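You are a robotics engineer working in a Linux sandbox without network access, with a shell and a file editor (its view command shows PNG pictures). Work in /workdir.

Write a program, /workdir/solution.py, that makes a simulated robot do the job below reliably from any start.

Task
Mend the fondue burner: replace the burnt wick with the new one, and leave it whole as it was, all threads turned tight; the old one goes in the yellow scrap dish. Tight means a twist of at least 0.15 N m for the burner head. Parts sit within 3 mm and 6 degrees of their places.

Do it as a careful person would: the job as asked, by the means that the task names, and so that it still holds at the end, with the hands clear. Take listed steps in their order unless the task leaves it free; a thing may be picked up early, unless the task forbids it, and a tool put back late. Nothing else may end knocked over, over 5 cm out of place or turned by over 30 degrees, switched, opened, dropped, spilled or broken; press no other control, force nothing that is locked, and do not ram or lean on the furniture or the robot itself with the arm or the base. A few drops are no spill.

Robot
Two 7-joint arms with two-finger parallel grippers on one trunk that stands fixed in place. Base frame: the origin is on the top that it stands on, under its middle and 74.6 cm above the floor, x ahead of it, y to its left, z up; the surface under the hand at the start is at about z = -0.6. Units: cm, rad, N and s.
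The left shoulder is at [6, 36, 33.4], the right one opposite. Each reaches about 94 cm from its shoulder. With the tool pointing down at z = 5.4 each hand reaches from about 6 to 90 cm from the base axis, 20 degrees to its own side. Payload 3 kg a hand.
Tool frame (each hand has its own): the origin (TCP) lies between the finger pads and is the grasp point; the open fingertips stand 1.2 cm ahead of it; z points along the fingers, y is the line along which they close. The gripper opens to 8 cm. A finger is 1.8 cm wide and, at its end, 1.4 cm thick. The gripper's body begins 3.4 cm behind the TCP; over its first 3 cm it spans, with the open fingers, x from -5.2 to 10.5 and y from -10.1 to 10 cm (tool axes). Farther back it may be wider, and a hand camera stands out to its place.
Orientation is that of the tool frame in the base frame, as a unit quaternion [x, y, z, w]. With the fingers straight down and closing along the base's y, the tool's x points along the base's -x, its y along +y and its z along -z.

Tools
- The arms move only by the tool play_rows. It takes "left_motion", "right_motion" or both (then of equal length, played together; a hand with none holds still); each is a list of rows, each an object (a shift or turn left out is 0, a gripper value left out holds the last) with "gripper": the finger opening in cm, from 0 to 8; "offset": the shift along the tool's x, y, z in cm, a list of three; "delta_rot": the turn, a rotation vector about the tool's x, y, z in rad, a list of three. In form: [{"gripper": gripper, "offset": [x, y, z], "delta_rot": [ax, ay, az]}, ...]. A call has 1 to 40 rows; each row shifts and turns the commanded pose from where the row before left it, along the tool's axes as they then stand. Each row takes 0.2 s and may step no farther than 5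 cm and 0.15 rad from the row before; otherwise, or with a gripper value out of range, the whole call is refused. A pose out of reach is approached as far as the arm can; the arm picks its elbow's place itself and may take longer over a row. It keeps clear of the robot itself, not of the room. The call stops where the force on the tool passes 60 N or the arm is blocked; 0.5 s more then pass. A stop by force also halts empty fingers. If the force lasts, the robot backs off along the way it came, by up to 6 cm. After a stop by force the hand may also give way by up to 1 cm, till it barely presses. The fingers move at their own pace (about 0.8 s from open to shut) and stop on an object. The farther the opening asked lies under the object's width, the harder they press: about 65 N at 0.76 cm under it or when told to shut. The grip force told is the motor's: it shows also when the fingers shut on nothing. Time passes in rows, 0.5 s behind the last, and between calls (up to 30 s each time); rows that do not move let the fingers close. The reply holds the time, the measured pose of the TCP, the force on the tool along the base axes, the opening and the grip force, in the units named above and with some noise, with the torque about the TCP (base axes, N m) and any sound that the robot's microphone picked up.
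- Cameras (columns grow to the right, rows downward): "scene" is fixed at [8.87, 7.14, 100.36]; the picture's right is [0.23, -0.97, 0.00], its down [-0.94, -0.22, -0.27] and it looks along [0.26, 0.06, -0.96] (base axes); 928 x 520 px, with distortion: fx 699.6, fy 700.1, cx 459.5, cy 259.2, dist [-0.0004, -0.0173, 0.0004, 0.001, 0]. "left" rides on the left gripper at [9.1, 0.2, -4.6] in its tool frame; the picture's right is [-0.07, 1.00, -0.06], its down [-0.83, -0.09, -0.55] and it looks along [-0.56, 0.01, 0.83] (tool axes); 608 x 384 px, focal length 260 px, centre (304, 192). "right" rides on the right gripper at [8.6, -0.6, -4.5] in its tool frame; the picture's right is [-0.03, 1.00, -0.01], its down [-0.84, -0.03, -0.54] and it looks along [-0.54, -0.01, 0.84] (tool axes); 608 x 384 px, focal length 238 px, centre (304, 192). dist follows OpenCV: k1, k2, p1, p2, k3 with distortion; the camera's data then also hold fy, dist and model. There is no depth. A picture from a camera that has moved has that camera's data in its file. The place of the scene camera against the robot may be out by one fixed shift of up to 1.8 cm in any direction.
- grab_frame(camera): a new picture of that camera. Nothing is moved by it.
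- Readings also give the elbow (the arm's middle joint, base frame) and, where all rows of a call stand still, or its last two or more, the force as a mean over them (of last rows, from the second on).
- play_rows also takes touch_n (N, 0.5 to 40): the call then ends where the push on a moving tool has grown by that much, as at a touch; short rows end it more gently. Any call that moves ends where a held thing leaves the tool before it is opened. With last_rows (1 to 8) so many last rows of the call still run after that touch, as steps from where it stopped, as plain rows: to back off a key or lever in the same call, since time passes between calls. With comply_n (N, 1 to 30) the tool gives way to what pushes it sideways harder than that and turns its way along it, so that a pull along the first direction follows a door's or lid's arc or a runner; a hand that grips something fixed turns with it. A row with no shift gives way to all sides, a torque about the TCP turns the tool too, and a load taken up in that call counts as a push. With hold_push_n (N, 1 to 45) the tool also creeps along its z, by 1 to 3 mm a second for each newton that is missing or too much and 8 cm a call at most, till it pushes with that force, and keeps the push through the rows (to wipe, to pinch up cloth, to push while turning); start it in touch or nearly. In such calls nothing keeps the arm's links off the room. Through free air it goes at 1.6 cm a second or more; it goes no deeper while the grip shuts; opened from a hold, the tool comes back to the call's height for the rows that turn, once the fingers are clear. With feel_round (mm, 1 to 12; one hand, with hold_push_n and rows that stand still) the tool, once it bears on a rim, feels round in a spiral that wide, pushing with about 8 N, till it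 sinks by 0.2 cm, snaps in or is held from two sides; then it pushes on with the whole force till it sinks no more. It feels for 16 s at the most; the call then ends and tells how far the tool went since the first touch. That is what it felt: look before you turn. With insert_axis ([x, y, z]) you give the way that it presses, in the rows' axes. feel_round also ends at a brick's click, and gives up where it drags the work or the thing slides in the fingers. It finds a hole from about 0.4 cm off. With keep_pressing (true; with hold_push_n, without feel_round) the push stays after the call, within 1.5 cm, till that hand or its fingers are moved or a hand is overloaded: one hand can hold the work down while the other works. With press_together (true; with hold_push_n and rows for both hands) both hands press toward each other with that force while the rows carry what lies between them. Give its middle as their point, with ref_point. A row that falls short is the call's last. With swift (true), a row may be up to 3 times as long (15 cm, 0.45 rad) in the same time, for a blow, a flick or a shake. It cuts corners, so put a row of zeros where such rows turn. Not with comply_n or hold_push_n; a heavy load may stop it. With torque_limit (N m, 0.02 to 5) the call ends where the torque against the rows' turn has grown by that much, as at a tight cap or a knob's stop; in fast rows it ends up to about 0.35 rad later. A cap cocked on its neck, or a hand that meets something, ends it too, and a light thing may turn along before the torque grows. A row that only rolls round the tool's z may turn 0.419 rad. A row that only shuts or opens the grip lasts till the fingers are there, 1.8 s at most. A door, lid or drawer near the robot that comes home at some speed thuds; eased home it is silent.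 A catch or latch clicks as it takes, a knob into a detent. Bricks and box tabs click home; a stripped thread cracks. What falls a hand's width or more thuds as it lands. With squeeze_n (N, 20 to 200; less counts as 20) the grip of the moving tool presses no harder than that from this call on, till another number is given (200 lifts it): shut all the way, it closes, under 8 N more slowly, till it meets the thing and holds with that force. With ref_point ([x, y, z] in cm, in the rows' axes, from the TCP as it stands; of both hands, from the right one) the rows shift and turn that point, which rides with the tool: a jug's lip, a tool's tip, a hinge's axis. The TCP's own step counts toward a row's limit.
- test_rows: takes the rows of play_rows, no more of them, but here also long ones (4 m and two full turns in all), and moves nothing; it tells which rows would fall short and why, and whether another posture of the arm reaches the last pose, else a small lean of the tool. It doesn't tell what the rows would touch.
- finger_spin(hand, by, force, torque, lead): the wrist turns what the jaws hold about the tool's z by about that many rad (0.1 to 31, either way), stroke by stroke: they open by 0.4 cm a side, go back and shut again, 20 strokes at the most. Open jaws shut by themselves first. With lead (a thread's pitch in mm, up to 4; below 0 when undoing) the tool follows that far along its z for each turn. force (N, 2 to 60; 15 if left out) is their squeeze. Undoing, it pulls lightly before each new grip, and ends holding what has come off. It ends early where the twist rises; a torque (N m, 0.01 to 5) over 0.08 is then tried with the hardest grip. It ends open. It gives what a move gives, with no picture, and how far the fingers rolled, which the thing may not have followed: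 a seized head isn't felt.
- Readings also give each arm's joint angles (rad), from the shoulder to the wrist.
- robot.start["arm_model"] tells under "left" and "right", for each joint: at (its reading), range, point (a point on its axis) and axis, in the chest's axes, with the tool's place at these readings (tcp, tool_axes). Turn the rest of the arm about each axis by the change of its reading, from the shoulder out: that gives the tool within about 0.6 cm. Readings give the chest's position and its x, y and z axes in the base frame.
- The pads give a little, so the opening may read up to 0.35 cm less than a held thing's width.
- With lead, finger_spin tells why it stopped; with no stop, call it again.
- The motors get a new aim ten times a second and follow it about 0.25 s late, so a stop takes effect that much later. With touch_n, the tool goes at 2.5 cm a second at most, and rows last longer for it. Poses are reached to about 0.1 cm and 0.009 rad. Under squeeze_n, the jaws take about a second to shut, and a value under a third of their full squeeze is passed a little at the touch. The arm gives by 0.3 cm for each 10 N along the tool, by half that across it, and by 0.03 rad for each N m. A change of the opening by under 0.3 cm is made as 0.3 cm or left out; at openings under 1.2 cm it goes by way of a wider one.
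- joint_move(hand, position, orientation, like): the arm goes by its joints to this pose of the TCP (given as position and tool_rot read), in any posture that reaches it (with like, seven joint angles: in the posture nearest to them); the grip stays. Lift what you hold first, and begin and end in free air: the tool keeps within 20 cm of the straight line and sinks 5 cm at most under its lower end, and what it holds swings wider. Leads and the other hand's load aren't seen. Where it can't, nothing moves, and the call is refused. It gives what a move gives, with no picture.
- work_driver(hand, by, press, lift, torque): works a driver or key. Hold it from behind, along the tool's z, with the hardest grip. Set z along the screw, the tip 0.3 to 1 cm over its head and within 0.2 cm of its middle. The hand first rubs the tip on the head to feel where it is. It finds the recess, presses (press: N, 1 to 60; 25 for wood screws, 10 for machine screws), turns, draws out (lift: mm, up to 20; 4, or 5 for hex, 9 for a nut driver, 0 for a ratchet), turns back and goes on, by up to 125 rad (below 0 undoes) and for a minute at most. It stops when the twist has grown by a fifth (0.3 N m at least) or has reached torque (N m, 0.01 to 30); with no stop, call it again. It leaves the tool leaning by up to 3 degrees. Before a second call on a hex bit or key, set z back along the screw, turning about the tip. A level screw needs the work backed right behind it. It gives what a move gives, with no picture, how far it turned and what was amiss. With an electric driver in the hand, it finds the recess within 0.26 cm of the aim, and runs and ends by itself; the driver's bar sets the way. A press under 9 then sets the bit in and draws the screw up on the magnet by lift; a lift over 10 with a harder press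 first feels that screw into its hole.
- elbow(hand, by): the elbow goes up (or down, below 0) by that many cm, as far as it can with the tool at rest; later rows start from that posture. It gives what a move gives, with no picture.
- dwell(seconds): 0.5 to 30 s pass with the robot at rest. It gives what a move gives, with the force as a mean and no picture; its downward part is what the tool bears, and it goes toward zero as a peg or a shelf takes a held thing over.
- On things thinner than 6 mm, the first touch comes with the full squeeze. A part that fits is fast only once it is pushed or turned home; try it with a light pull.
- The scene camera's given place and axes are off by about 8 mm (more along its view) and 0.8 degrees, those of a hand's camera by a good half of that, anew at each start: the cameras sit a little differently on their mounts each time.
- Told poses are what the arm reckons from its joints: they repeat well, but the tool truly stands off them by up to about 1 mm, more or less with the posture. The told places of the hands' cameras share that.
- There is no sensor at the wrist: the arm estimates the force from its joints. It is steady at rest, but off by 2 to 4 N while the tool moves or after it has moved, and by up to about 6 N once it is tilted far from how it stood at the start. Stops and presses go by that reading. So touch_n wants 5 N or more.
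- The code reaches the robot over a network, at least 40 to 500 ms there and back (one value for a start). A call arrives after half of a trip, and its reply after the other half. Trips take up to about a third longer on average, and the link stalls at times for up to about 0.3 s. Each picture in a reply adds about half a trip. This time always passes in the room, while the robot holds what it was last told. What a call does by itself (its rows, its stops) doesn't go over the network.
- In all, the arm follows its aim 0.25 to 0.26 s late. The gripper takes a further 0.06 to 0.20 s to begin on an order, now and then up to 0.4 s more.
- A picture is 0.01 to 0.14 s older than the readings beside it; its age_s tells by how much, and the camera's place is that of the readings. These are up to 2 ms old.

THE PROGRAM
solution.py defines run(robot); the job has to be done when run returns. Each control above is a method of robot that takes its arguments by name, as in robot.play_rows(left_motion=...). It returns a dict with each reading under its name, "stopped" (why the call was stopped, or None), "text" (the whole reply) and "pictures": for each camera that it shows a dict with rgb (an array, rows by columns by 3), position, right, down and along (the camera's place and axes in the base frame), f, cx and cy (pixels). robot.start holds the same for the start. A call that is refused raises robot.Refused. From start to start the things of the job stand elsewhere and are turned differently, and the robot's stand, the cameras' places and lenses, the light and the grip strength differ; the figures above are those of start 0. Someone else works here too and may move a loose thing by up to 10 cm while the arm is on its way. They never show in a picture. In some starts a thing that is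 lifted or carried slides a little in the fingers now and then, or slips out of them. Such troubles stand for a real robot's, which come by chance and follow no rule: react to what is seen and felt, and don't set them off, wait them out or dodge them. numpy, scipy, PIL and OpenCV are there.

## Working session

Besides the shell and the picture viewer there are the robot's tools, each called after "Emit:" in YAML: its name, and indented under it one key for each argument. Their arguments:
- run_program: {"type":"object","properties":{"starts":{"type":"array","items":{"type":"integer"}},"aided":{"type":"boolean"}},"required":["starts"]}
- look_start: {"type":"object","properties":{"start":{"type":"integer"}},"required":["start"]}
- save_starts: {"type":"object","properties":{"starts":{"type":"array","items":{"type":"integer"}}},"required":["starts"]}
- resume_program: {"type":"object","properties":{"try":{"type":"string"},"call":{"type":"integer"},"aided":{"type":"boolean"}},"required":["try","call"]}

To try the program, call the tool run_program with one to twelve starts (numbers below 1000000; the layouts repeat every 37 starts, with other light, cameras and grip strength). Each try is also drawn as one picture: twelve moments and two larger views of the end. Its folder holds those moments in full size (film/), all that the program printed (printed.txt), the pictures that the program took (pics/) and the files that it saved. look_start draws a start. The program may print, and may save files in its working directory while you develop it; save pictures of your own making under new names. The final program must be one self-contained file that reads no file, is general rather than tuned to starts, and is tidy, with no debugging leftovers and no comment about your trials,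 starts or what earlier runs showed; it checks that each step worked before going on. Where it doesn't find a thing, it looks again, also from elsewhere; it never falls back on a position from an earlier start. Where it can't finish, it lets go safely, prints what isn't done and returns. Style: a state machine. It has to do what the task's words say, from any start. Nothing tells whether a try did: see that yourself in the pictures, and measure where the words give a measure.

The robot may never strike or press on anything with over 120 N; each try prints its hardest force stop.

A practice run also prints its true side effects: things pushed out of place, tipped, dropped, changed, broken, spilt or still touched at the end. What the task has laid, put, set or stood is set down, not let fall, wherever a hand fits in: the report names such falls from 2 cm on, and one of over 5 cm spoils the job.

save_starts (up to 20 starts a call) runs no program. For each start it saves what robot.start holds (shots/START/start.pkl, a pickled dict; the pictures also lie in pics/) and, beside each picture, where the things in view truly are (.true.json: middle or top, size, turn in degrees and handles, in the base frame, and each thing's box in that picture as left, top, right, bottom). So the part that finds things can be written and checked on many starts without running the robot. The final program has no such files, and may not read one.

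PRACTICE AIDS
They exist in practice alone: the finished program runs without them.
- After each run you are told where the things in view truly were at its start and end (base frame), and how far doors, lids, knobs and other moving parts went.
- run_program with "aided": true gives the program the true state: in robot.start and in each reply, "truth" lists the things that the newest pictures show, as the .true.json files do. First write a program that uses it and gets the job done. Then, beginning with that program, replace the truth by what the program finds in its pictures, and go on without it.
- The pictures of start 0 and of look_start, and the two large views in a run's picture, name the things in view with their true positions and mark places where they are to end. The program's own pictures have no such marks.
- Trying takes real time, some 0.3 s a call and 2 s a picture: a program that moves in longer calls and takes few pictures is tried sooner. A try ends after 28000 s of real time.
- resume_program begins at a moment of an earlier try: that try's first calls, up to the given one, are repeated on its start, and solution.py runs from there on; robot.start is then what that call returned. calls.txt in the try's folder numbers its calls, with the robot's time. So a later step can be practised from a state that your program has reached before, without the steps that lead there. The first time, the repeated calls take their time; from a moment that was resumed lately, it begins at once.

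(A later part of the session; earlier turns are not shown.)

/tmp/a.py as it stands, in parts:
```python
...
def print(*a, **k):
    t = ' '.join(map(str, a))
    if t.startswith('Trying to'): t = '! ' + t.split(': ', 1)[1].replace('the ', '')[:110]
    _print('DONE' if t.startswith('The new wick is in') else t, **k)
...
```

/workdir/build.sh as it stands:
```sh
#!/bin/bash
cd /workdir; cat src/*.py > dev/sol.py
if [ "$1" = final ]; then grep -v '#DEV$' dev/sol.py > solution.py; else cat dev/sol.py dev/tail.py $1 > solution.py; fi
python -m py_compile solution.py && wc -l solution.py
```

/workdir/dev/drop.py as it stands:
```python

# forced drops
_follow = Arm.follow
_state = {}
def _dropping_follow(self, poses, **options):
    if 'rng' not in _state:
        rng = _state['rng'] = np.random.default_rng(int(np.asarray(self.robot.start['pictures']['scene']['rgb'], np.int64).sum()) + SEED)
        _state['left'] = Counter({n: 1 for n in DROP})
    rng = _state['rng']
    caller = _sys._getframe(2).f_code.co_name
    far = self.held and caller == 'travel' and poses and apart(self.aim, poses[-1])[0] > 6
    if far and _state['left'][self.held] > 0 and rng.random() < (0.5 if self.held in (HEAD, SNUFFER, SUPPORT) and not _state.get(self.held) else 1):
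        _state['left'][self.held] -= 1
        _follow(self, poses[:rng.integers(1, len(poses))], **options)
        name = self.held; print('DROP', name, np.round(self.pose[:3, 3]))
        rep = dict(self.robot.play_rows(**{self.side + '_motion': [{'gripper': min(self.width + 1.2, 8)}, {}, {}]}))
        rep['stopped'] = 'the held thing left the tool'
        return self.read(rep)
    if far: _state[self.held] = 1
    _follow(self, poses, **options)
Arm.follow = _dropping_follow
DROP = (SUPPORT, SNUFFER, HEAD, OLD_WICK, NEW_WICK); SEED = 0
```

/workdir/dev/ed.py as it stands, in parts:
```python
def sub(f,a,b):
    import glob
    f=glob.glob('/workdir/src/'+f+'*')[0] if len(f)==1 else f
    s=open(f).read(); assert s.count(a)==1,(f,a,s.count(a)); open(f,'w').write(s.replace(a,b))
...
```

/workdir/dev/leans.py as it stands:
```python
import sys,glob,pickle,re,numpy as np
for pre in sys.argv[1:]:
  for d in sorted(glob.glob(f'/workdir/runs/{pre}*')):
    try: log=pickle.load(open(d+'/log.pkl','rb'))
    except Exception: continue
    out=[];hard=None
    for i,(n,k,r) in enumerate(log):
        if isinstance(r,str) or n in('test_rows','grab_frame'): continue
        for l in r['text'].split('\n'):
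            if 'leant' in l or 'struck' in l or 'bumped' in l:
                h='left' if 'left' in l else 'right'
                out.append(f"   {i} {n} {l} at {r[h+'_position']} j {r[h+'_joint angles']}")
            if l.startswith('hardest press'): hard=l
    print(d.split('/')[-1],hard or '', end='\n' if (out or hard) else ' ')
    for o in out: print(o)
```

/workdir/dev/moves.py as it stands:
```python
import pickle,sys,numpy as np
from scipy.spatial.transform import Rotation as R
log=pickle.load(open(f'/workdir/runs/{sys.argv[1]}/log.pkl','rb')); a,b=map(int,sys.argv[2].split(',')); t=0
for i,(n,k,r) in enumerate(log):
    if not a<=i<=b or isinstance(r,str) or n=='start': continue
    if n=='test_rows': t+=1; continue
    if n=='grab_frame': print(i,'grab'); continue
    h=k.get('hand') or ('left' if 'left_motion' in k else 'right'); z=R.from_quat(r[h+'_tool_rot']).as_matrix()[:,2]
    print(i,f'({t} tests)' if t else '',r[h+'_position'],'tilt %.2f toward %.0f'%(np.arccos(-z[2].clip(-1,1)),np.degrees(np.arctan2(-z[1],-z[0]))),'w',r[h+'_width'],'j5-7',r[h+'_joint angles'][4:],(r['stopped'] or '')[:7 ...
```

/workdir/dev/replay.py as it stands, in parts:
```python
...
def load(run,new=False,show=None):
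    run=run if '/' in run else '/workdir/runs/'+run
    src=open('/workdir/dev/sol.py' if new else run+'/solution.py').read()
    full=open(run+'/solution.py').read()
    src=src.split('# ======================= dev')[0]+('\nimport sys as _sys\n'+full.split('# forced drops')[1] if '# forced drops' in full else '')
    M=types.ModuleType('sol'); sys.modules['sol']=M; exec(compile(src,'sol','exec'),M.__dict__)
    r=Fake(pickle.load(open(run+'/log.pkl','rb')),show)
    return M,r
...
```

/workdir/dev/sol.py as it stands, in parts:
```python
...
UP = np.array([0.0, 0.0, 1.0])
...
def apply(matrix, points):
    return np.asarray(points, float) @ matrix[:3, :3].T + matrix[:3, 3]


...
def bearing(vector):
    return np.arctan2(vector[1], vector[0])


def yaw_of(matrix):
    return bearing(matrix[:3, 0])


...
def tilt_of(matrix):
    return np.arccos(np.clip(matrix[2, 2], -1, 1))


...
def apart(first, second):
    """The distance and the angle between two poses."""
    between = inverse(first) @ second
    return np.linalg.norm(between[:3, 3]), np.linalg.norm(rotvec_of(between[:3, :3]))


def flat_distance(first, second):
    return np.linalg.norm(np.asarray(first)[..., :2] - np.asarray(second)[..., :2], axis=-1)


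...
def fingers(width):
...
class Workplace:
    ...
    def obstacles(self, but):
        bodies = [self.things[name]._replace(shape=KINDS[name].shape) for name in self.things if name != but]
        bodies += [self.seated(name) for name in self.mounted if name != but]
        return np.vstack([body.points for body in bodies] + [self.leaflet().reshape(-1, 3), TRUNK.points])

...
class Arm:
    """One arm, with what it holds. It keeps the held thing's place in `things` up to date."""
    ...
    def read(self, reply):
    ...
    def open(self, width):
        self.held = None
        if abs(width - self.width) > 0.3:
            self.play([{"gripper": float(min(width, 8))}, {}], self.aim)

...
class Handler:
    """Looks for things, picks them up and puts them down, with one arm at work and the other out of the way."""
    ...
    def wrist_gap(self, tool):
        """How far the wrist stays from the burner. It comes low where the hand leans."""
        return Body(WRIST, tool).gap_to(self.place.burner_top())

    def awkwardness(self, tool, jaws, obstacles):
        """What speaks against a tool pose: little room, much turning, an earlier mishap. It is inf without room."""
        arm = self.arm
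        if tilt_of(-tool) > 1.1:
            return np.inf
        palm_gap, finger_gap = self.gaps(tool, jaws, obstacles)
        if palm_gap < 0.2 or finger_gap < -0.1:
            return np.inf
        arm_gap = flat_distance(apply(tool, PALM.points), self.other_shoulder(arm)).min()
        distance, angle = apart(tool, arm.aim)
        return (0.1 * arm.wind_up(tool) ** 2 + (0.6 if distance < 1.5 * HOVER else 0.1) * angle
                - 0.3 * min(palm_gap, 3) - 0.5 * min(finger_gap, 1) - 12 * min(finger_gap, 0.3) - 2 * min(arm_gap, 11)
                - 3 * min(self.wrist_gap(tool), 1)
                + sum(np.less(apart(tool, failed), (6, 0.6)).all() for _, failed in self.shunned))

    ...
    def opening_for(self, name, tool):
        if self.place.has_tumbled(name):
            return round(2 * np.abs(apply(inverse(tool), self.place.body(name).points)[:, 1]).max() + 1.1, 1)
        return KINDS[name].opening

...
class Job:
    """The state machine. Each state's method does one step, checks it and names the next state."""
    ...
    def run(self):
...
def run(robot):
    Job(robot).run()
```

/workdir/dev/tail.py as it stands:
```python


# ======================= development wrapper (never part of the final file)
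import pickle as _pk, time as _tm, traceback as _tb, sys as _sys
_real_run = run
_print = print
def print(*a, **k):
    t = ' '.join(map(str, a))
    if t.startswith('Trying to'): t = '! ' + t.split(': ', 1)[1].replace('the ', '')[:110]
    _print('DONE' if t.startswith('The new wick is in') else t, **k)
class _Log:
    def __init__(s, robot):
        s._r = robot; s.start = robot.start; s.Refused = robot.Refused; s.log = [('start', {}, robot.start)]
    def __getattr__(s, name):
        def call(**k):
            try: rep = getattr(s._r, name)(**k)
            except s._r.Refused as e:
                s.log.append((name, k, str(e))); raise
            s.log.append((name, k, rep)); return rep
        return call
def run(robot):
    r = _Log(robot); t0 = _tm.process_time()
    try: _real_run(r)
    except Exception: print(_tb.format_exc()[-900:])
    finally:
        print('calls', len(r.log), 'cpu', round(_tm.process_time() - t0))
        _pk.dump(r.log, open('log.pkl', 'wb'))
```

```bash
cd /workdir && python dev/moves.py 076_start498 300,400 | cut -c1-200 | head -22; python - <<'E'
import pickle,sys,numpy as np
log=pickle.load(open('/workdir/runs/076_start498/log.pkl','rb'))
for i in (359,361): print([l for l in log[i][2]['text'].split('\n') if not l.startswith(('left_','chest'))])
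sys.path.insert(0,'dev'); import replay
M,r=replay.load('076_start366'); M.print=lambda *x:print('>>>',r.i,*x)
job=M.Job(r); og=M.Arm.look; last=[None]
def look(s):
    p=job.place
    if M.STAND in p.things:
        y=round(np.degrees(M.yaw_of(p.things[M.STAND].pose)))
        if last[0] is None or abs(y-last[0])>3: print(r.i,'stand yaw',y,p.things[M.STAND].position); last[0]=y
    return og(s)
M.Arm.look=look
job.run()
E
```

```text
310 (10 tests) [10.89, 17.45, 14.71] tilt 0.50 toward -101 w 4.79 j5-7 [-1.602, 0.239, -1.782]  
312 (1 tests) [13.01, 22.6, 7.97] tilt 0.45 toward -60 w 4.79 j5-7 [-0.424, 0.059, -0.506]  
313  [12.98, 22.59, 6.25] tilt 0.45 toward -60 w 4.79 j5-7 [-0.436, 0.028, -0.503]  
314 grab
344 (29 tests) [12.75, 22.42, 6.33] tilt 0.45 toward -70 w 4.79 j5-7 [-0.375, -0.066, -0.328]  
345  [12.33, 23.65, 3.84] tilt 0.45 toward -70 w 4.79 j5-7 [-0.37, -0.091, -0.325]  
346  [12.16, 24.07, 2.8] tilt 0.45 toward -70 w 4.79 j5-7 [-0.368, -0.099, -0.323]  
347  [12.16, 24.07, 2.79] tilt 0.45 toward -70 w 3.39 j5-7 [-0.368, -0.099, -0.323]  
348  [12.68, 22.71, 5.76] tilt 0.45 toward -70 w 3.39 j5-7 [-0.375, -0.072, -0.326]  
351 (2 tests) [20.37, 12.17, 7.18] tilt 0.45 toward -160 w 3.39 j5-7 [0.033, 0.054, 1.176]  
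352 grab
355 (2 tests) [20.39, 12.2, 7.14] tilt 0.45 toward -160 w 3.39 j5-7 [0.04, 0.056, 1.171]  
356  [20.35, 12.25, 4.75] tilt 0.45 toward -160 w 3.39 j5-7 [-0.028, 0.009, 1.248]  
357  [20.36, 12.25, 3.9] tilt 0.45 toward -160 w 3.39 j5-7 [-0.021, -0.007, 1.251] stopped in row 12 (right hand): the force on the tool changed by as mu 
358  [20.36, 12.25, 3.89] tilt 0.45 toward -160 w 4.4 j5-7 [-0.021, -0.007, 1.251]  
359  [20.07, 12.11, 4.48] tilt 0.45 toward -160 w 4.4 j5-7 [-0.021, 0.003, 1.251] stopped in row 3 (right hand): the arm was blocked (arm near the robot 
360  [20.37, 12.23, 3.9] tilt 0.45 toward -160 w 4.4 j5-7 [-0.019, -0.007, 1.25]  
361  [20.08, 12.14, 4.44] tilt 0.45 toward -160 w 4.4 j5-7 [-0.017, 0.002, 1.25] stopped in row 3 (right hand): the arm was blocked (arm near the robot 
362  [20.35, 12.24, 3.94] tilt 0.45 toward -160 w 4.4 j5-7 [-0.017, -0.007, 1.246]  
365 (2 tests) [20.42, 12.25, 17.53] tilt 0.00 toward 180 w 4.4 j5-7 [0.042, 0.649, -0.492]  
366 grab
368 (1 tests) [20.42, 12.25, 17.53] tilt 0.00 toward 180 w 4.79 j5-7 [0.042, 0.649, -0.492]  
['t: 660.0', 'right_position: [20.07, 12.11, 4.48]', 'right_tool_rot: [-0.168, 0.96, 0.038, 0.219]', 'right_ft_force: [1.0, 2.8, 1.3]', 'right_wrist_torque: [-0.27, 0.17, -0.08]', 'right_width: 4.4', 'right_grip_force: 0.0', 'right_joint angles: [2.197, 0.634, -0.759, 2.489, -0.021, 0.003, 1.251]', 'right_elbow: [-3.21, -13.6, 55.31]', "right joints allow a turn about the tool's z of: [0.0, -5.76]", 'stops so far: 1', "stopped in row 3 (right hand): the arm was blocked (arm near the robot's body); the commanded pose is now the measured one"]
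['t: 662.4', 'right_position: [20.08, 12.14, 4.44]', 'right_tool_rot: [-0.168, 0.96, 0.038, 0.219]', 'right_ft_force: [1.3, 1.5, 1.3]', 'right_wrist_torque: [-0.17, 0.2, 0.09]', 'right_width: 4.4', 'right_grip_force: 0.1', 'right_joint angles: [2.196, 0.635, -0.757, 2.489, -0.017, 0.002, 1.25]', 'right_elbow: [-3.2, -13.59, 55.31]', "right joints allow a turn about the tool's z of: [0.0, -5.76]", 'stops so far: 2', "stopped in row 3 (right hand): the arm was blocked (arm near the robot's body); the commanded pose is now the measured one"]
9 stand yaw 0 [24.    5.5   0.95]
21 stand yaw -13 [24.52  4.66  0.16]
>>> 72 Trying to lift off the pot support: the pot support slipped out of the fingers.
>>> 152 loosen 49 66 34 33 4
>>> 206 loosen 52 17 2 8 4
453 stand yaw -64 [24.69  5.91  0.2 ]
>>> 513 tight 36 -0.04 21 20 22 23 37 63
>>> 566 Trying to put the pot support back: the pot support slipped out of the fingers.
>>> 586 Trying to put the pot support back: the pot support slipped out of the fingers.
>>> 625 turned -0.91
641 stand yaw -13 [24.67  5.92  0.18]
>>> 652 The new wick is in, the burner is whole with its head tight, and the burnt wick is in the dish.
```

View /workdir/runs/076_start366/film.png

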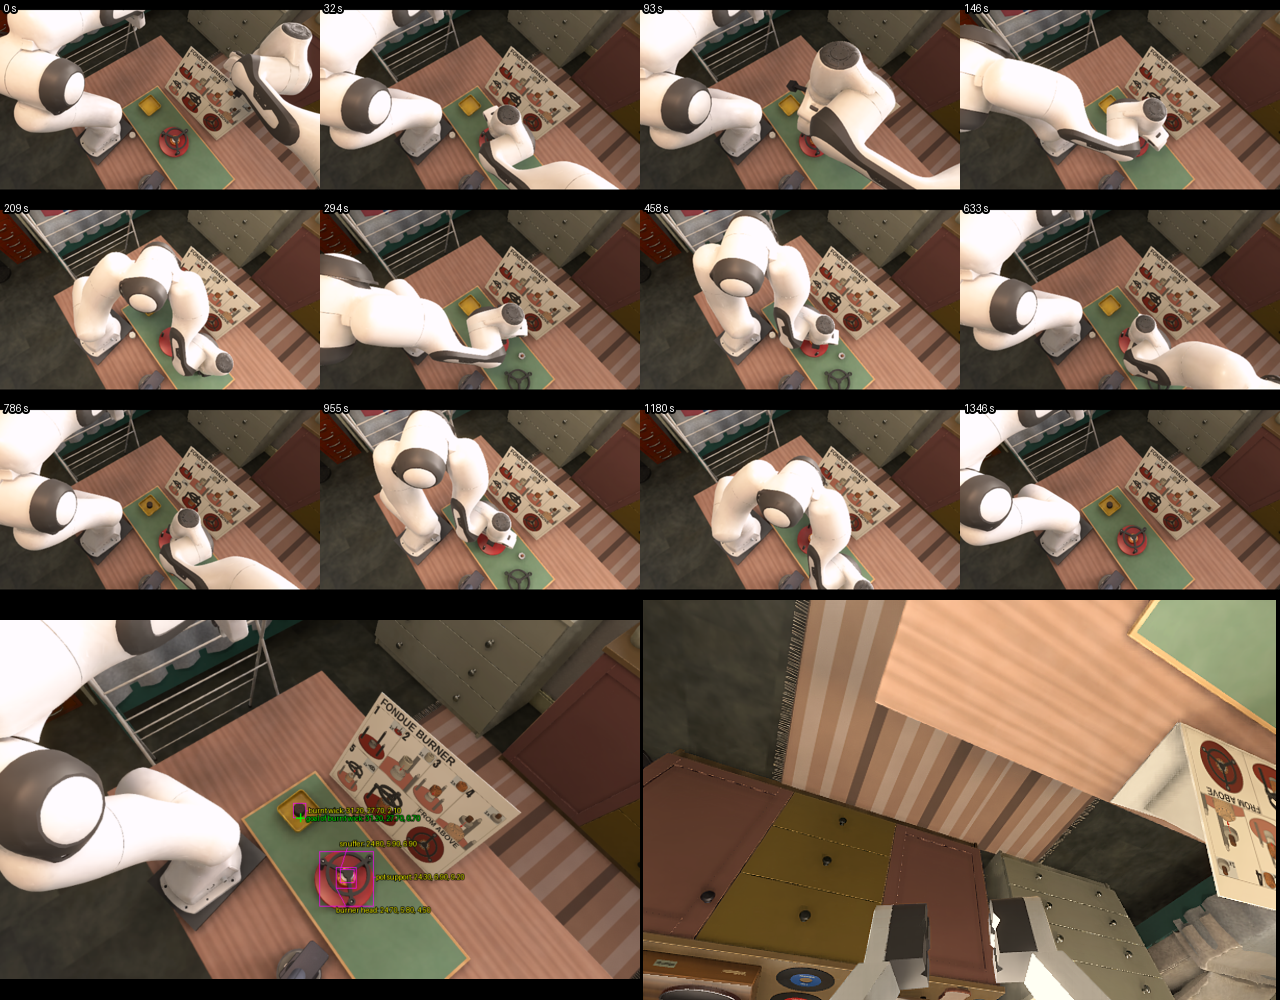

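```bash
cd /workdir && rm -rf dev/src_v9 && cp -r src dev/src_v9 && ./build.sh final && cp solution.py dev/final_v9.py && ./build.sh dev/drop.py
```

```text
1872 solution.py
1925 solution.py
```

Emit:
run_program:
  starts: [9,14,20,26]
  aided: true

```text
start 9: the program ran to its end; ended at 1112 s after 591 calls; force stops 0; side effects: none; picture: runs/077_start9/film.png
truly, at the start (base frame, cm): new wick middle [19.8, 18.4, 2.4], turned -174.0 degrees; snuffer middle [28.2, 0.6, 7.9], turned -91.0 degrees; pot support middle [29.3, 0.6, 10.3], turned -91.0 degrees; burner head middle [28.2, 0.6, 5.4], turned -91.0 degrees; yellow scrap dish top [29.7, 24.3, 1.3], turned -85.0 degrees; fondue burner leaflet middle [55.6, 12.3, 13.1], turned -92.0 degrees; scrap dish middle [29.7, 24.3, 2.0], turned 95.0 degrees; burner stand middle [28.2, 0.6, 5.8], turned -91.0 degrees; green work board middle [28.2, 0.6, 0.4], turned -91.0 degrees
truly, at the end (base frame, cm): snuffer middle [28.1, 0.9, 7.9], turned 0.0 degrees; pot support middle [29.2, 0.8, 10.3], turned -95.0 degrees; burner head middle [28.0, 1.0, 5.4], turned 112.0 degrees; burnt wick middle [29.8, 24.3, 2.8], turned -124.0 degrees; yellow scrap dish top [29.7, 24.3, 1.3], turned -85.0 degrees
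DROP pot support [ 31. -24.   7.]
! pot support slipped out of fingers.
DROP snuffer [20. -9. 14.]
! snuffer slipped out of fingers.
loosen 29 17 -1 -19 -8
DROP burner head [ 20. -10.  14.]
! burner head slipped out of fingers.
DROP burnt wick [30. 13. 14.]
! burnt wick slipped out of fingers.
DROP new wick [23. 13. 12.]
! new wick slipped out of fingers.
tight 32 -0.06 34 38 39 41 47 70
turned -0.09
DONE
calls 592 cpu 130

start 14: the program ran to its end; ended at 1172 s after 623 calls; force stops 0; side effects: none; picture: runs/077_start14/film.png
truly, at the start (base frame, cm): new wick middle [24.4, 16.5, 2.5], turned -30.0 degrees; snuffer middle [34.1, -2.0, 7.8], turned -103.0 degrees; pot support middle [35.2, -2.3, 10.2], turned -103.0 degrees; burner head middle [34.1, -2.0, 5.4], turned -103.0 degrees; yellow scrap dish top [40.7, 21.2, 1.4], turned 174.0 degrees; fondue burner leaflet middle [65.2, 4.0, 13.1], turned -103.0 degrees; scrap dish middle [40.7, 21.2, 2.0], turned -6.0 degrees; burner stand middle [34.1, -2.0, 5.8], turned -103.0 degrees; green work board middle [34.1, -2.0, 0.4], turned -103.0 degrees
truly, at the end (base frame, cm): snuffer middle [34.1, -2.0, 7.8], turned -114.0 degrees; pot support middle [35.3, -2.3, 10.2], turned -103.0 degrees; burner head middle [34.1, -2.0, 5.4], turned -110.0 degrees; burnt wick middle [40.6, 21.2, 2.8], turned -62.0 degrees; yellow scrap dish top [40.7, 21.2, 1.4], turned 174.0 degrees
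DROP snuffer [ 22. -10.   8.]
! snuffer slipped out of fingers.
loosen 30 18 15 9 8
DROP burner head [ 27. -13.  14.]
! burner head slipped out of fingers.
! left hand did not get to where it was sent: out of reach.
DROP burnt wick [39. 10. 14.]
! burnt wick slipped out of fingers.
DROP new wick [33. -0. 15.]
! new wick slipped out of fingers.
! right arm comes too close to robot.
tight 18 -0.16 11 15 18 20 50 67
DROP pot support [ 33. -14.  14.]
! pot support slipped out of fingers.
turned 0.0
DONE
calls 624 cpu 186

start 20: the program ran to its end; ended at 1432 s after 618 calls; force stops 0; side effects: fb head on the floor; picture: runs/077_start20/film.png
truly, at the start (base frame, cm): new wick middle [61.2, -11.6, 1.2], turned -97.0 degrees; snuffer middle [39.1, -17.3, 7.8], turned 150.0 degrees; pot support middle [38.5, -18.3, 10.1], turned 150.0 degrees; burner head middle [39.1, -17.3, 5.4], turned 150.0 degrees; yellow scrap dish top [58.4, -32.1, 1.4], turned 158.0 degrees; fondue burner leaflet middle [35.6, -47.8, 13.1], turned 150.0 degrees; burner stand middle [39.1, -17.3, 5.8], turned 150.0 degrees; green work board middle [39.1, -17.3, 0.4], turned 150.0 degrees; scrap dish middle [58.4, -32.1, 2.0], turned -22.0 degrees
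truly, at the end (base frame, cm): new wick middle [39.2, -17.5, 4.4], turned -139.0 degrees; snuffer middle [35.1, -3.7, 2.3], turned 108.0 degrees; pot support middle [17.6, -9.9, 1.6], turned -150.0 degrees; burnt wick middle [58.3, -32.1, 2.8], turned 92.0 degrees; yellow scrap dish top [58.4, -32.1, 1.4], turned 158.0 degrees; fondue burner leaflet middle [35.6, -47.8, 13.1], turned 150.0 degrees
DROP pot support [ 34. -17.  14.]
! pot support slipped out of fingers.
DROP snuffer [ 33. -10.  15.]
! snuffer slipped out of fingers.
loosen 27 6 8 7 -15
! burnt wick slipped out of fingers.
! new wick slipped out of fingers.
DROP burner head [ 38. -16.  17.]
! burner head slipped out of fingers.
! burner head is nowhere to be seen.
! burner head is nowhere to be seen.
! burner head is nowhere to be seen.
! burner head is nowhere to be seen.
! burner head is nowhere to be seen.
! burner head is nowhere to be seen.
! burner head is nowhere to be seen.
! burner head is nowhere to be seen.
! burner head is nowhere to be seen.
Not done: screw the burner head on; tighten the burner head; put the snuffer back; put the pot support back; turn the burner back to how it stood; look the work over; take the hands away.
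calls 619 cpu 174

start 26: the program ran to its end; ended at 1135 s after 642 calls; force stops 1, the hardest at 67 N; side effects: none; picture: runs/077_start26/film.png
truly, at the start (base frame, cm): new wick middle [63.2, -23.4, 1.6], turned 96.0 degrees; snuffer middle [36.5, -20.7, 6.8], turned 146.0 degrees; pot support middle [35.9, -21.7, 9.1], turned 146.0 degrees; burner head middle [36.5, -20.7, 4.5], turned 146.0 degrees; yellow scrap dish top [54.7, -32.7, 0.6], turned 31.0 degrees; fondue burner leaflet middle [42.2, -57.4, 12.3], turned 145.0 degrees; burner stand middle [36.5, -20.7, 4.9], turned 146.0 degrees; green work board middle [36.5, -20.7, -0.4], turned 146.0 degrees; scrap dish middle [54.7, -32.7, 1.2], turned -149.0 degrees
truly, at the end (base frame, cm): new wick middle [35.4, -20.8, 3.5], turned 49.0 degrees; snuffer middle [35.4, -20.7, 6.8], turned -156.0 degrees; pot support middle [34.7, -21.5, 9.1], turned 135.0 degrees; burner head middle [35.4, -20.8, 4.5], turned -81.0 degrees; burnt wick middle [54.7, -32.5, 2.0], turned 111.0 degrees; yellow scrap dish top [54.7, -32.6, 0.6], turned 31.0 degrees; fondue burner leaflet middle [42.2, -57.4, 12.3], turned 145.0 degrees
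DROP snuffer [ 40. -28.  14.]
! snuffer slipped out of fingers.
loosen 38 11 4 17 5
! burner head does not come free.
DROP burnt wick [ 46. -25.  14.]
! burnt wick slipped out of fingers.
! burnt wick slipped out of fingers.
DROP new wick [ 52. -21.  11.]
! new wick slipped out of fingers.
! burner head slipped out of fingers.
DROP burner head [ 42. -32.  14.]
! burner head slipped out of fingers.
! burner head is no longer where it was.
tight 38 -0.06 16 1 19 33 51 88
DROP pot support [ 27. -10.  13.]
! pot support slipped out of fingers.
turned -0.2
DONE
calls 643 cpu 149
```

```bash
cd /workdir && ./build.sh final; python dev/leans.py 077 | cut -c1-300
```

```text
1872 solution.py
077_start14 hardest press of base, trunk or arm so far: 66 N
   425 play_rows the right forearm leant on something, up to 66 N at [27.61, 11.38, 4.29] j [2.203, 0.827, -0.878, 2.478, -0.063, -0.173, 1.314]
   426 play_rows the right forearm leant on something, up to 7 N at [27.61, 11.42, 7.49] j [2.269, 0.747, -0.956, 2.512, -0.07, -0.12, 1.272]
077_start20  077_start26  077_start9  
```

```bash
cd /workdir && python dev/moves.py 077_start14 395,440 | cut -c1-210; python - <<'E'
import pickle,sys,numpy as np
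sys.path.insert(0,'dev'); from wrist import fk
np.set_printoptions(suppress=True,precision=1)
for run,i in (('077_start14',425),('045_start14',389),('076_start498',359),('068_start276',334),('067_start202',42)):
    log=pickle.load(open(f'runs/{run}/log.pkl','rb')); r=log[i][2]
    st=log[0][2]
    P,A=fk(st,'right',r['right_joint angles'])
    seg=np.linspace(P[3],P[5],30); d=np.hypot(*seg[:,:2].T)
    print(run,'elbow',P[3],'wrist',P[5],'nearest to z axis',d.min().round(1),seg[d.argmin()],'cam',st['pictures']['scene']['position'] if 'scene' in st['pictures'] else '')
E
cat > solution.py <<'E'
def run(robot):
    robot.grab_frame(camera="scene")
E
```

```text
395  [34.15, -2.02, 7.8] tilt 0.01 toward -160 w 3.36 j5-7 [-0.265, 0.326, 1.297]  
396  [34.14, -2.04, 5.89] tilt 0.01 toward -168 w 3.36 j5-7 [-0.321, 0.286, 1.337] stopped in row 23 (right hand): the force on the tool changed by as mu 
397  [34.14, -2.04, 5.88] tilt 0.01 toward -168 w 4.34 j5-7 [-0.321, 0.286, 1.337]  
398  [34.14, -2.04, 9.86] tilt 0.01 toward -168 w 4.34 j5-7 [-0.19, 0.38, 1.239]  
399 grab
400  [34.08, -2.07, 16.91] tilt 0.01 toward -168 w 4.34 j5-7 [0.019, 0.574, 1.089]  
401 grab
403 (1 tests) [35.59, -13.8, 18.84] tilt 0.01 toward 102 w 4.34 j5-7 [0.066, 0.623, -0.447]  
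404 grab
406 (1 tests) [39.12, -10.46, 18.85] tilt 0.00 toward 30 w 4.34 j5-7 [0.044, 0.628, -0.419]  
407 grab
409 (1 tests) [39.11, -10.46, 18.85] tilt 0.00 toward 30 w 6.16 j5-7 [0.044, 0.628, -0.419]  
410  [39.28, -10.64, 8.05] tilt 0.01 toward 97 w 6.16 j5-7 [-0.096, 0.309, -1.087]  
411 grab
413 (1 tests) [38.84, -9.46, 7.89] tilt 0.30 toward 108 w 6.16 j5-7 [-0.586, 0.585, -0.637]  
414  [39.03, -10.22, 5.22] tilt 0.30 toward 108 w 6.16 j5-7 [-0.668, 0.525, -0.585]  
415  [39.18, -10.61, 4.08] tilt 0.30 toward 108 w 6.16 j5-7 [-0.703, 0.501, -0.562]  
416  [39.17, -10.58, 4.08] tilt 0.30 toward 107 w 4.98 j5-7 [-0.702, 0.508, -0.56]  
417  [39.18, -10.48, 7.28] tilt 0.30 toward 107 w 4.98 j5-7 [-0.618, 0.567, -0.635]  
420 (2 tests) [27.22, 11.31, 7.33] tilt 0.60 toward -160 w 4.98 j5-7 [-0.11, -0.106, 1.279]  
421 grab
423 (1 tests) [27.43, 11.3, 7.2] tilt 0.63 toward -161 w 4.98 j5-7 [-0.087, -0.12, 1.286]  
424  [27.43, 11.31, 4.9] tilt 0.63 toward -161 w 4.98 j5-7 [-0.07, -0.159, 1.307]  
425  [27.61, 11.38, 4.29] tilt 0.63 toward -160 w 4.98 j5-7 [-0.063, -0.173, 1.314] stopped in row 11 (right hand): the arm was blocked (forearm on the ro ['the right forearm leant on something, up to 66 N']
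426  [27.61, 11.42, 7.49] tilt 0.63 toward -160 w 4.98 j5-7 [-0.07, -0.12, 1.272]  ['the right forearm leant on something, up to 7 N']
428 (1 tests) [31.77, 12.76, 7.29] tilt 0.63 toward 160 w 4.98 j5-7 [-0.002, 0.501, 1.737]  
429 grab
431 (1 tests) [31.72, 12.73, 7.31] tilt 0.63 toward 160 w 4.98 j5-7 [-0.002, 0.501, 1.738]  
432  [31.77, 12.76, 4.9] tilt 0.62 toward 159 w 4.98 j5-7 [0.019, 0.469, 1.744]  
433  [31.69, 12.79, 3.97] tilt 0.62 toward 160 w 4.96 j5-7 [0.003, 0.459, 1.763] stopped in row 12 (right hand): the force on the tool changed by as mu 
434  [31.69, 12.78, 3.97] tilt 0.62 toward 160 w 5.96 j5-7 [0.003, 0.459, 1.763]  
435  [29.55, 13.52, 7.23] tilt 0.62 toward 160 w 5.96 j5-7 [-0.051, 0.536, 1.799]  
437 (1 tests) [32.19, 12.49, 18.76] tilt 0.01 toward -174 w 5.96 j5-7 [0.045, 0.721, -0.344]  
438 grab
440 (1 tests) [31.21, 12.82, 7.72] tilt 0.00 toward -128 w 5.96 j5-7 [-0.042, 0.482, -1.635]  
077_start14 elbow [ -4.7 -10.6  50.9] wrist [17.2 -1.3 19.7] nearest to z axis 7.9 [ 2.8 -7.4 40.1] cam [ 12.5   9.3 102.7]
045_start14 elbow [ -4.3 -10.7  51.3] wrist [15.5 -0.7 18.9] nearest to z axis 7.6 [ 3.2 -6.9 39. ] cam [ 12.5   9.3 102.7]
076_start498 elbow [ -3.2 -13.6  55.3] wrist [12.1  0.4 21.9] nearest to z axis 7.9 [ 5.2 -5.9 36.9] cam [  7.5  12.8 101.9]
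068_start276 elbow [  8.4 -11.2  54.5] wrist [ 3.3  4.7 19. ] nearest to z axis 4.6 [ 4.4  1.4 26.3] cam [ 3.2 14.  99. ]
067_start202 elbow [11.2 -8.8 50.8] wrist [ 4.   8.2 16.1] nearest to z axis 6.9 [ 6.2  3.  26.9] cam 
```

Emit:
resume_program:
  try: "077_start14"
  call: 425

```text
start 14: the program ran to its end; ended at 795 s after 1 calls; force stops 0; side effects: fb head is still touched; picture: runs/078_start14/film.png
truly, at the start (base frame, cm): new wick middle [24.4, 16.5, 2.5], turned -30.0 degrees; snuffer middle [34.1, -2.0, 7.8], turned -103.0 degrees; pot support middle [35.2, -2.3, 10.2], turned -103.0 degrees; burner head middle [34.1, -2.0, 5.4], turned -103.0 degrees; yellow scrap dish top [40.7, 21.2, 1.4], turned 174.0 degrees; fondue burner leaflet middle [65.2, 4.0, 13.1], turned -103.0 degrees; scrap dish middle [40.7, 21.2, 2.0], turned -6.0 degrees; burner stand middle [34.1, -2.0, 5.8], turned -103.0 degrees; green work board middle [34.1, -2.0, 0.4], turned -103.0 degrees
truly, at the end (base frame, cm): new wick middle [34.2, -2.0, 4.4], turned -130.0 degrees; snuffer middle [26.4, -13.8, 2.4], turned -111.0 degrees; pot support middle [34.1, -25.5, 1.6], turned -90.0 degrees; burner head middle [28.3, 11.6, 3.9], turned 112.0 degrees; burnt wick middle [40.6, 21.2, 2.8], turned -62.0 degrees; yellow scrap dish top [40.7, 21.2, 1.4], turned 174.0 degrees; burner stand middle [34.1, -2.0, 5.8], turned -103.0 degrees; green work board middle [34.1, -2.0, 0.4], turned -103.0 degrees; scrap dish middle [40.7, 21.2, 2.0], turned -6.0 degrees; fondue burner leaflet middle [65.2, 4.0, 13.1], turned -103.0 degrees
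```

```bash
cd /workdir && ./build.sh final; python - <<'E'
import cv2,glob,numpy as np
a=cv2.imread('runs/078_start14/film.png')[600:,:640]; f=sorted(glob.glob('runs/078_start14/pics/*scene.*g'))[-1]; b=cv2.imread(f); b=cv2.resize(b,(int(b.shape[1]*400/b.shape[0]),400))
cv2.imwrite('/tmp/m2.png',np.hstack([a,b]))
E
```

```text
1872 solution.py
```

View /tmp/m2.png

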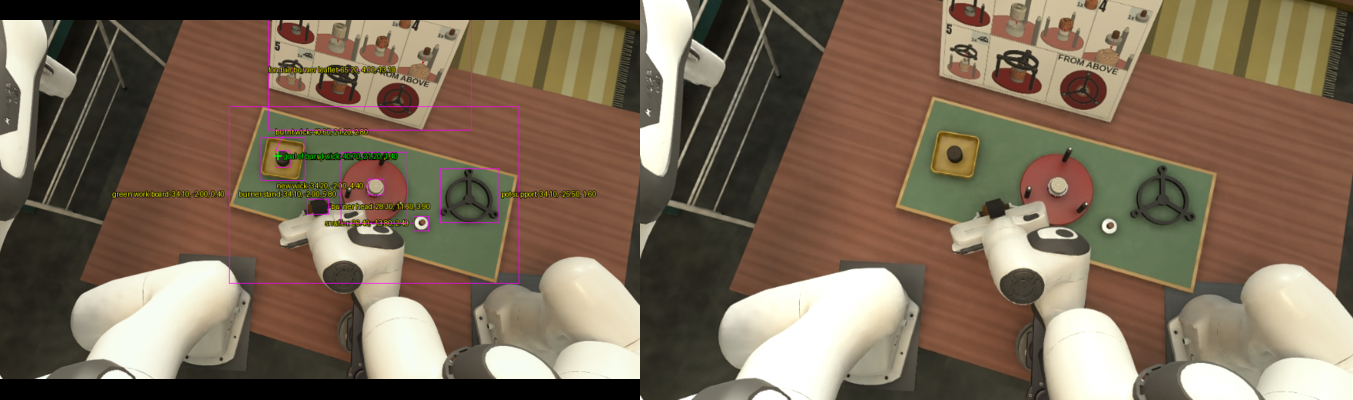

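```bash
cd /workdir && python - <<'E'
import sys; sys.path.insert(0,'dev')
from ed import *
sub('f','''        distance, angle = apart(tool, arm.aim)
        return (0.1''','''        forearm = apply(tool, np.outer(np.arange(20, 60, 4), -UP))  # it tends to line up with a leaning hand
        trunk_gap = flat_distance(forearm, np.zeros(3)).min()
        distance, angle = apart(tool, arm.aim)
        return (0.1''')
sub('f','''                - 3 * min(self.wrist_gap(tool), 1)
''','''                - 3 * min(self.wrist_gap(tool), 1) - 0.4 * min(trunk_gap, 16)
''')
E
./build.sh; sed -n '/def awkwardness/,/def shun_last/p' src/f_handling.py; cat > dev/rechoose.py <<'E'
"""what the new cost would rank first at each choose() of a logged run, where it differs from the old"""
import sys,types; sys.path.insert(0,'/workdir/dev'); import replay, numpy as np
N=types.ModuleType('new'); sys.modules['new']=N; exec(open('/workdir/dev/sol.py').read(),N.__dict__)
M,r=replay.load(sys.argv[1]); M.print=lambda *x:None
oc=M.Handler.choose; n=[0]
def choose(s,options,to_grasp=None):
    obs=s.place.obstacles(but=to_grasp or s.arm.held); n[0]+=1
    jaws=lambda t:M.fingers(s.opening_for(to_grasp,t) if to_grasp else s.arm.width+1)
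    old=np.array([c+s.awkwardness(t,jaws(t),obs) for c,t in options])
    new=np.array([c+N.Handler.awkwardness(s,t,jaws(t),obs) if o<old.min()+7 else np.inf for (c,t),o in zip(options,old)])
    d=lambda t:'%s tilt %.2f toward %.0f'%(t[:3,3],M.tilt_of(-t),np.degrees(M.bearing(-t[:3,2])))
    if np.isfinite(old.min()) and new[old.argmin()]>new.min()+1e-6: print(sys.argv[1],r.i,to_grasp or s.arm.held,d(options[old.argmin()][1]),'->',d(options[new.argmin()][1]))
    return oc(s,options,to_grasp)
M.Handler.choose=choose
try: M.run(r)
except replay.End as e: print(e)
print(n,'choices')
E
export OMP_NUM_THREADS=1; (python dev/rechoose.py 077_start14 & python dev/rechoose.py 076_start498; wait; python dev/rechoose.py 075_start276 & python dev/rechoose.py 076_start403; wait) 2>&1 | cut -c1-200
```

```text
1905 solution.py
    def awkwardness(self, tool, jaws, obstacles):
        """What speaks against a tool pose: little room, much turning, an earlier mishap. It is inf without room."""
        arm = self.arm
        if tilt_of(-tool) > 1.1:
            return np.inf
        palm_gap, finger_gap = self.gaps(tool, jaws, obstacles)
        if palm_gap < 0.2 or finger_gap < -0.1:
            return np.inf
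        arm_gap = flat_distance(apply(tool, PALM.points), self.other_shoulder(arm)).min()
        forearm = apply(tool, np.outer(np.arange(20, 60, 4), -UP))  # it tends to line up with a leaning hand
        trunk_gap = flat_distance(forearm, np.zeros(3)).min()
        distance, angle = apart(tool, arm.aim)
        return (0.1 * arm.wind_up(tool) ** 2 + (0.6 if distance < 1.5 * HOVER else 0.1) * angle
                - 0.3 * min(palm_gap, 3) - 0.5 * min(finger_gap, 1) - 12 * min(finger_gap, 0.3) - 2 * min(arm_gap, 11)
                - 3 * min(self.wrist_gap(tool), 1) - 0.4 * min(trunk_gap, 16)
                + sum(np.less(apart(tool, failed), (6, 0.6)).all() for _, failed in self.shunned))

    def choose(self, options, to_grasp=None):
        """Of (cost, tool pose) pairs, the best pose that is clear of all other things and within reach."""
        def jaws(tool):
            return fingers(self.opening_for(to_grasp, tool) if to_grasp else self.arm.width + 1)

        obstacles = self.place.obstacles(but=to_grasp or self.arm.held)
        tools = np.array([tool for _, tool in options])
        costs = np.array([cost + self.awkwardness(tool, jaws(tool), obstacles) for cost, tool in options])
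        patience = 50 + 30 * len(self.shunned)
        for _ in range(min(np.isfinite(costs).sum(), patience)):
            best = costs.argmin()
            tool = tools[best]
            if min(self.gaps(backed_off(tool, HOVER), jaws(tool), obstacles)) > 0 and self.can_get_to(tool):
                self.last_choice = self.arm, tool
                return tool
            costs += 0.4 * (np.abs(tools - tool)[:, :3, :3].max((1, 2)) < 0.27)
            costs[best] = np.inf
        raise NoRoom(f"there is no room for the {self.arm.side} hand there")

    def shun_last_choice(self):
076_start498 271 None [10.94 17.44 14.64] tilt 0.50 toward -100 -> [13.27 17.44 14.64] tilt 0.50 toward -80
076_start498 348 new wick [20.39 12.21  3.89] tilt 0.45 toward -160 -> [20.38 12.21  3.89] tilt 0.45 toward -80
076_start498 352 new wick [20.38 12.23  3.87] tilt 0.45 toward -160 -> [21.63  3.31  3.87] tilt 0.45 toward -120
[63] choices
077_start14 417 burner head [27.13 11.51  4.  ] tilt 0.75 toward -180 -> [27.18 11.79  4.  ] tilt 0.75 toward 160
077_start14 421 burner head [27.41 11.3   4.07] tilt 0.63 toward -160 -> [27.35 11.71  3.87] tilt 0.79 toward 160
[100] choices
075_start276 29 None [11.35 17.56 14.65] tilt 0.50 toward -100 -> [18.82 21.88 14.65] tilt 0.50 toward -20
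075_start276 262 None [11.67 17.72 14.65] tilt 0.50 toward -100 -> [19.14 22.04 14.65] tilt 0.50 toward -20
075_start276 276 new wick [12.33 24.3   3.02] tilt 0.61 toward -105 -> [12.33 24.3   3.02] tilt 0.36 toward -67
[63] choices
076_start403 26 None [11.81 17.66 15.59] tilt 0.50 toward -120 -> [21.88 23.47 15.59] tilt 0.50 toward -0
076_start403 270 None [11.68 16.59 14.44] tilt 0.50 toward -100 -> [19.16 20.9  14.44] tilt 0.50 toward -20
076_start403 287 new wick [16.58 14.39  3.39] tilt 0.30 toward -180 -> [16.58 14.39  3.39] tilt 0.30 toward 160
076_start403 291 new wick [16.58 14.39  3.37] tilt 0.31 toward -180 -> [16.58 14.38  3.37] tilt 0.31 toward 160
[63] choices
```

```bash
cd /workdir && ls && cat build.sh && wc -l src/*.py && diff -r src dev/src_v9
```

```text
__pycache__
build.sh
dev
pics
runs
shots
show_true.py
solution.py
src
start0
#!/bin/bash
cd /workdir; cat src/*.py > dev/sol.py
if [ "$1" = final ]; then grep -v '#DEV$' dev/sol.py > solution.py; else cat dev/sol.py dev/tail.py $1 > solution.py; fi
python -m py_compile solution.py && wc -l solution.py
  268 src/a_geometry.py
   75 src/b_things.py
  213 src/c_sight.py
  317 src/d_workplace.py
  194 src/e_arm.py
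  607 src/f_handling.py
  204 src/g_machine.py
 1878 total
diff -r src/f_handling.py dev/src_v9/f_handling.py
153,154d152
<         forearm = apply(tool, np.outer(np.arange(20, 60, 4), -UP))  # it tends to line up with a leaning hand
<         trunk_gap = flat_distance(forearm, np.zeros(3)).min()
158c156
<                 - 3 * min(self.wrist_gap(tool), 1) - 0.4 * min(trunk_gap, 16)
---
>                 - 3 * min(self.wrist_gap(tool), 1)
```

```bash
cd /workdir && ./build.sh
```

```text
1905 solution.py
```

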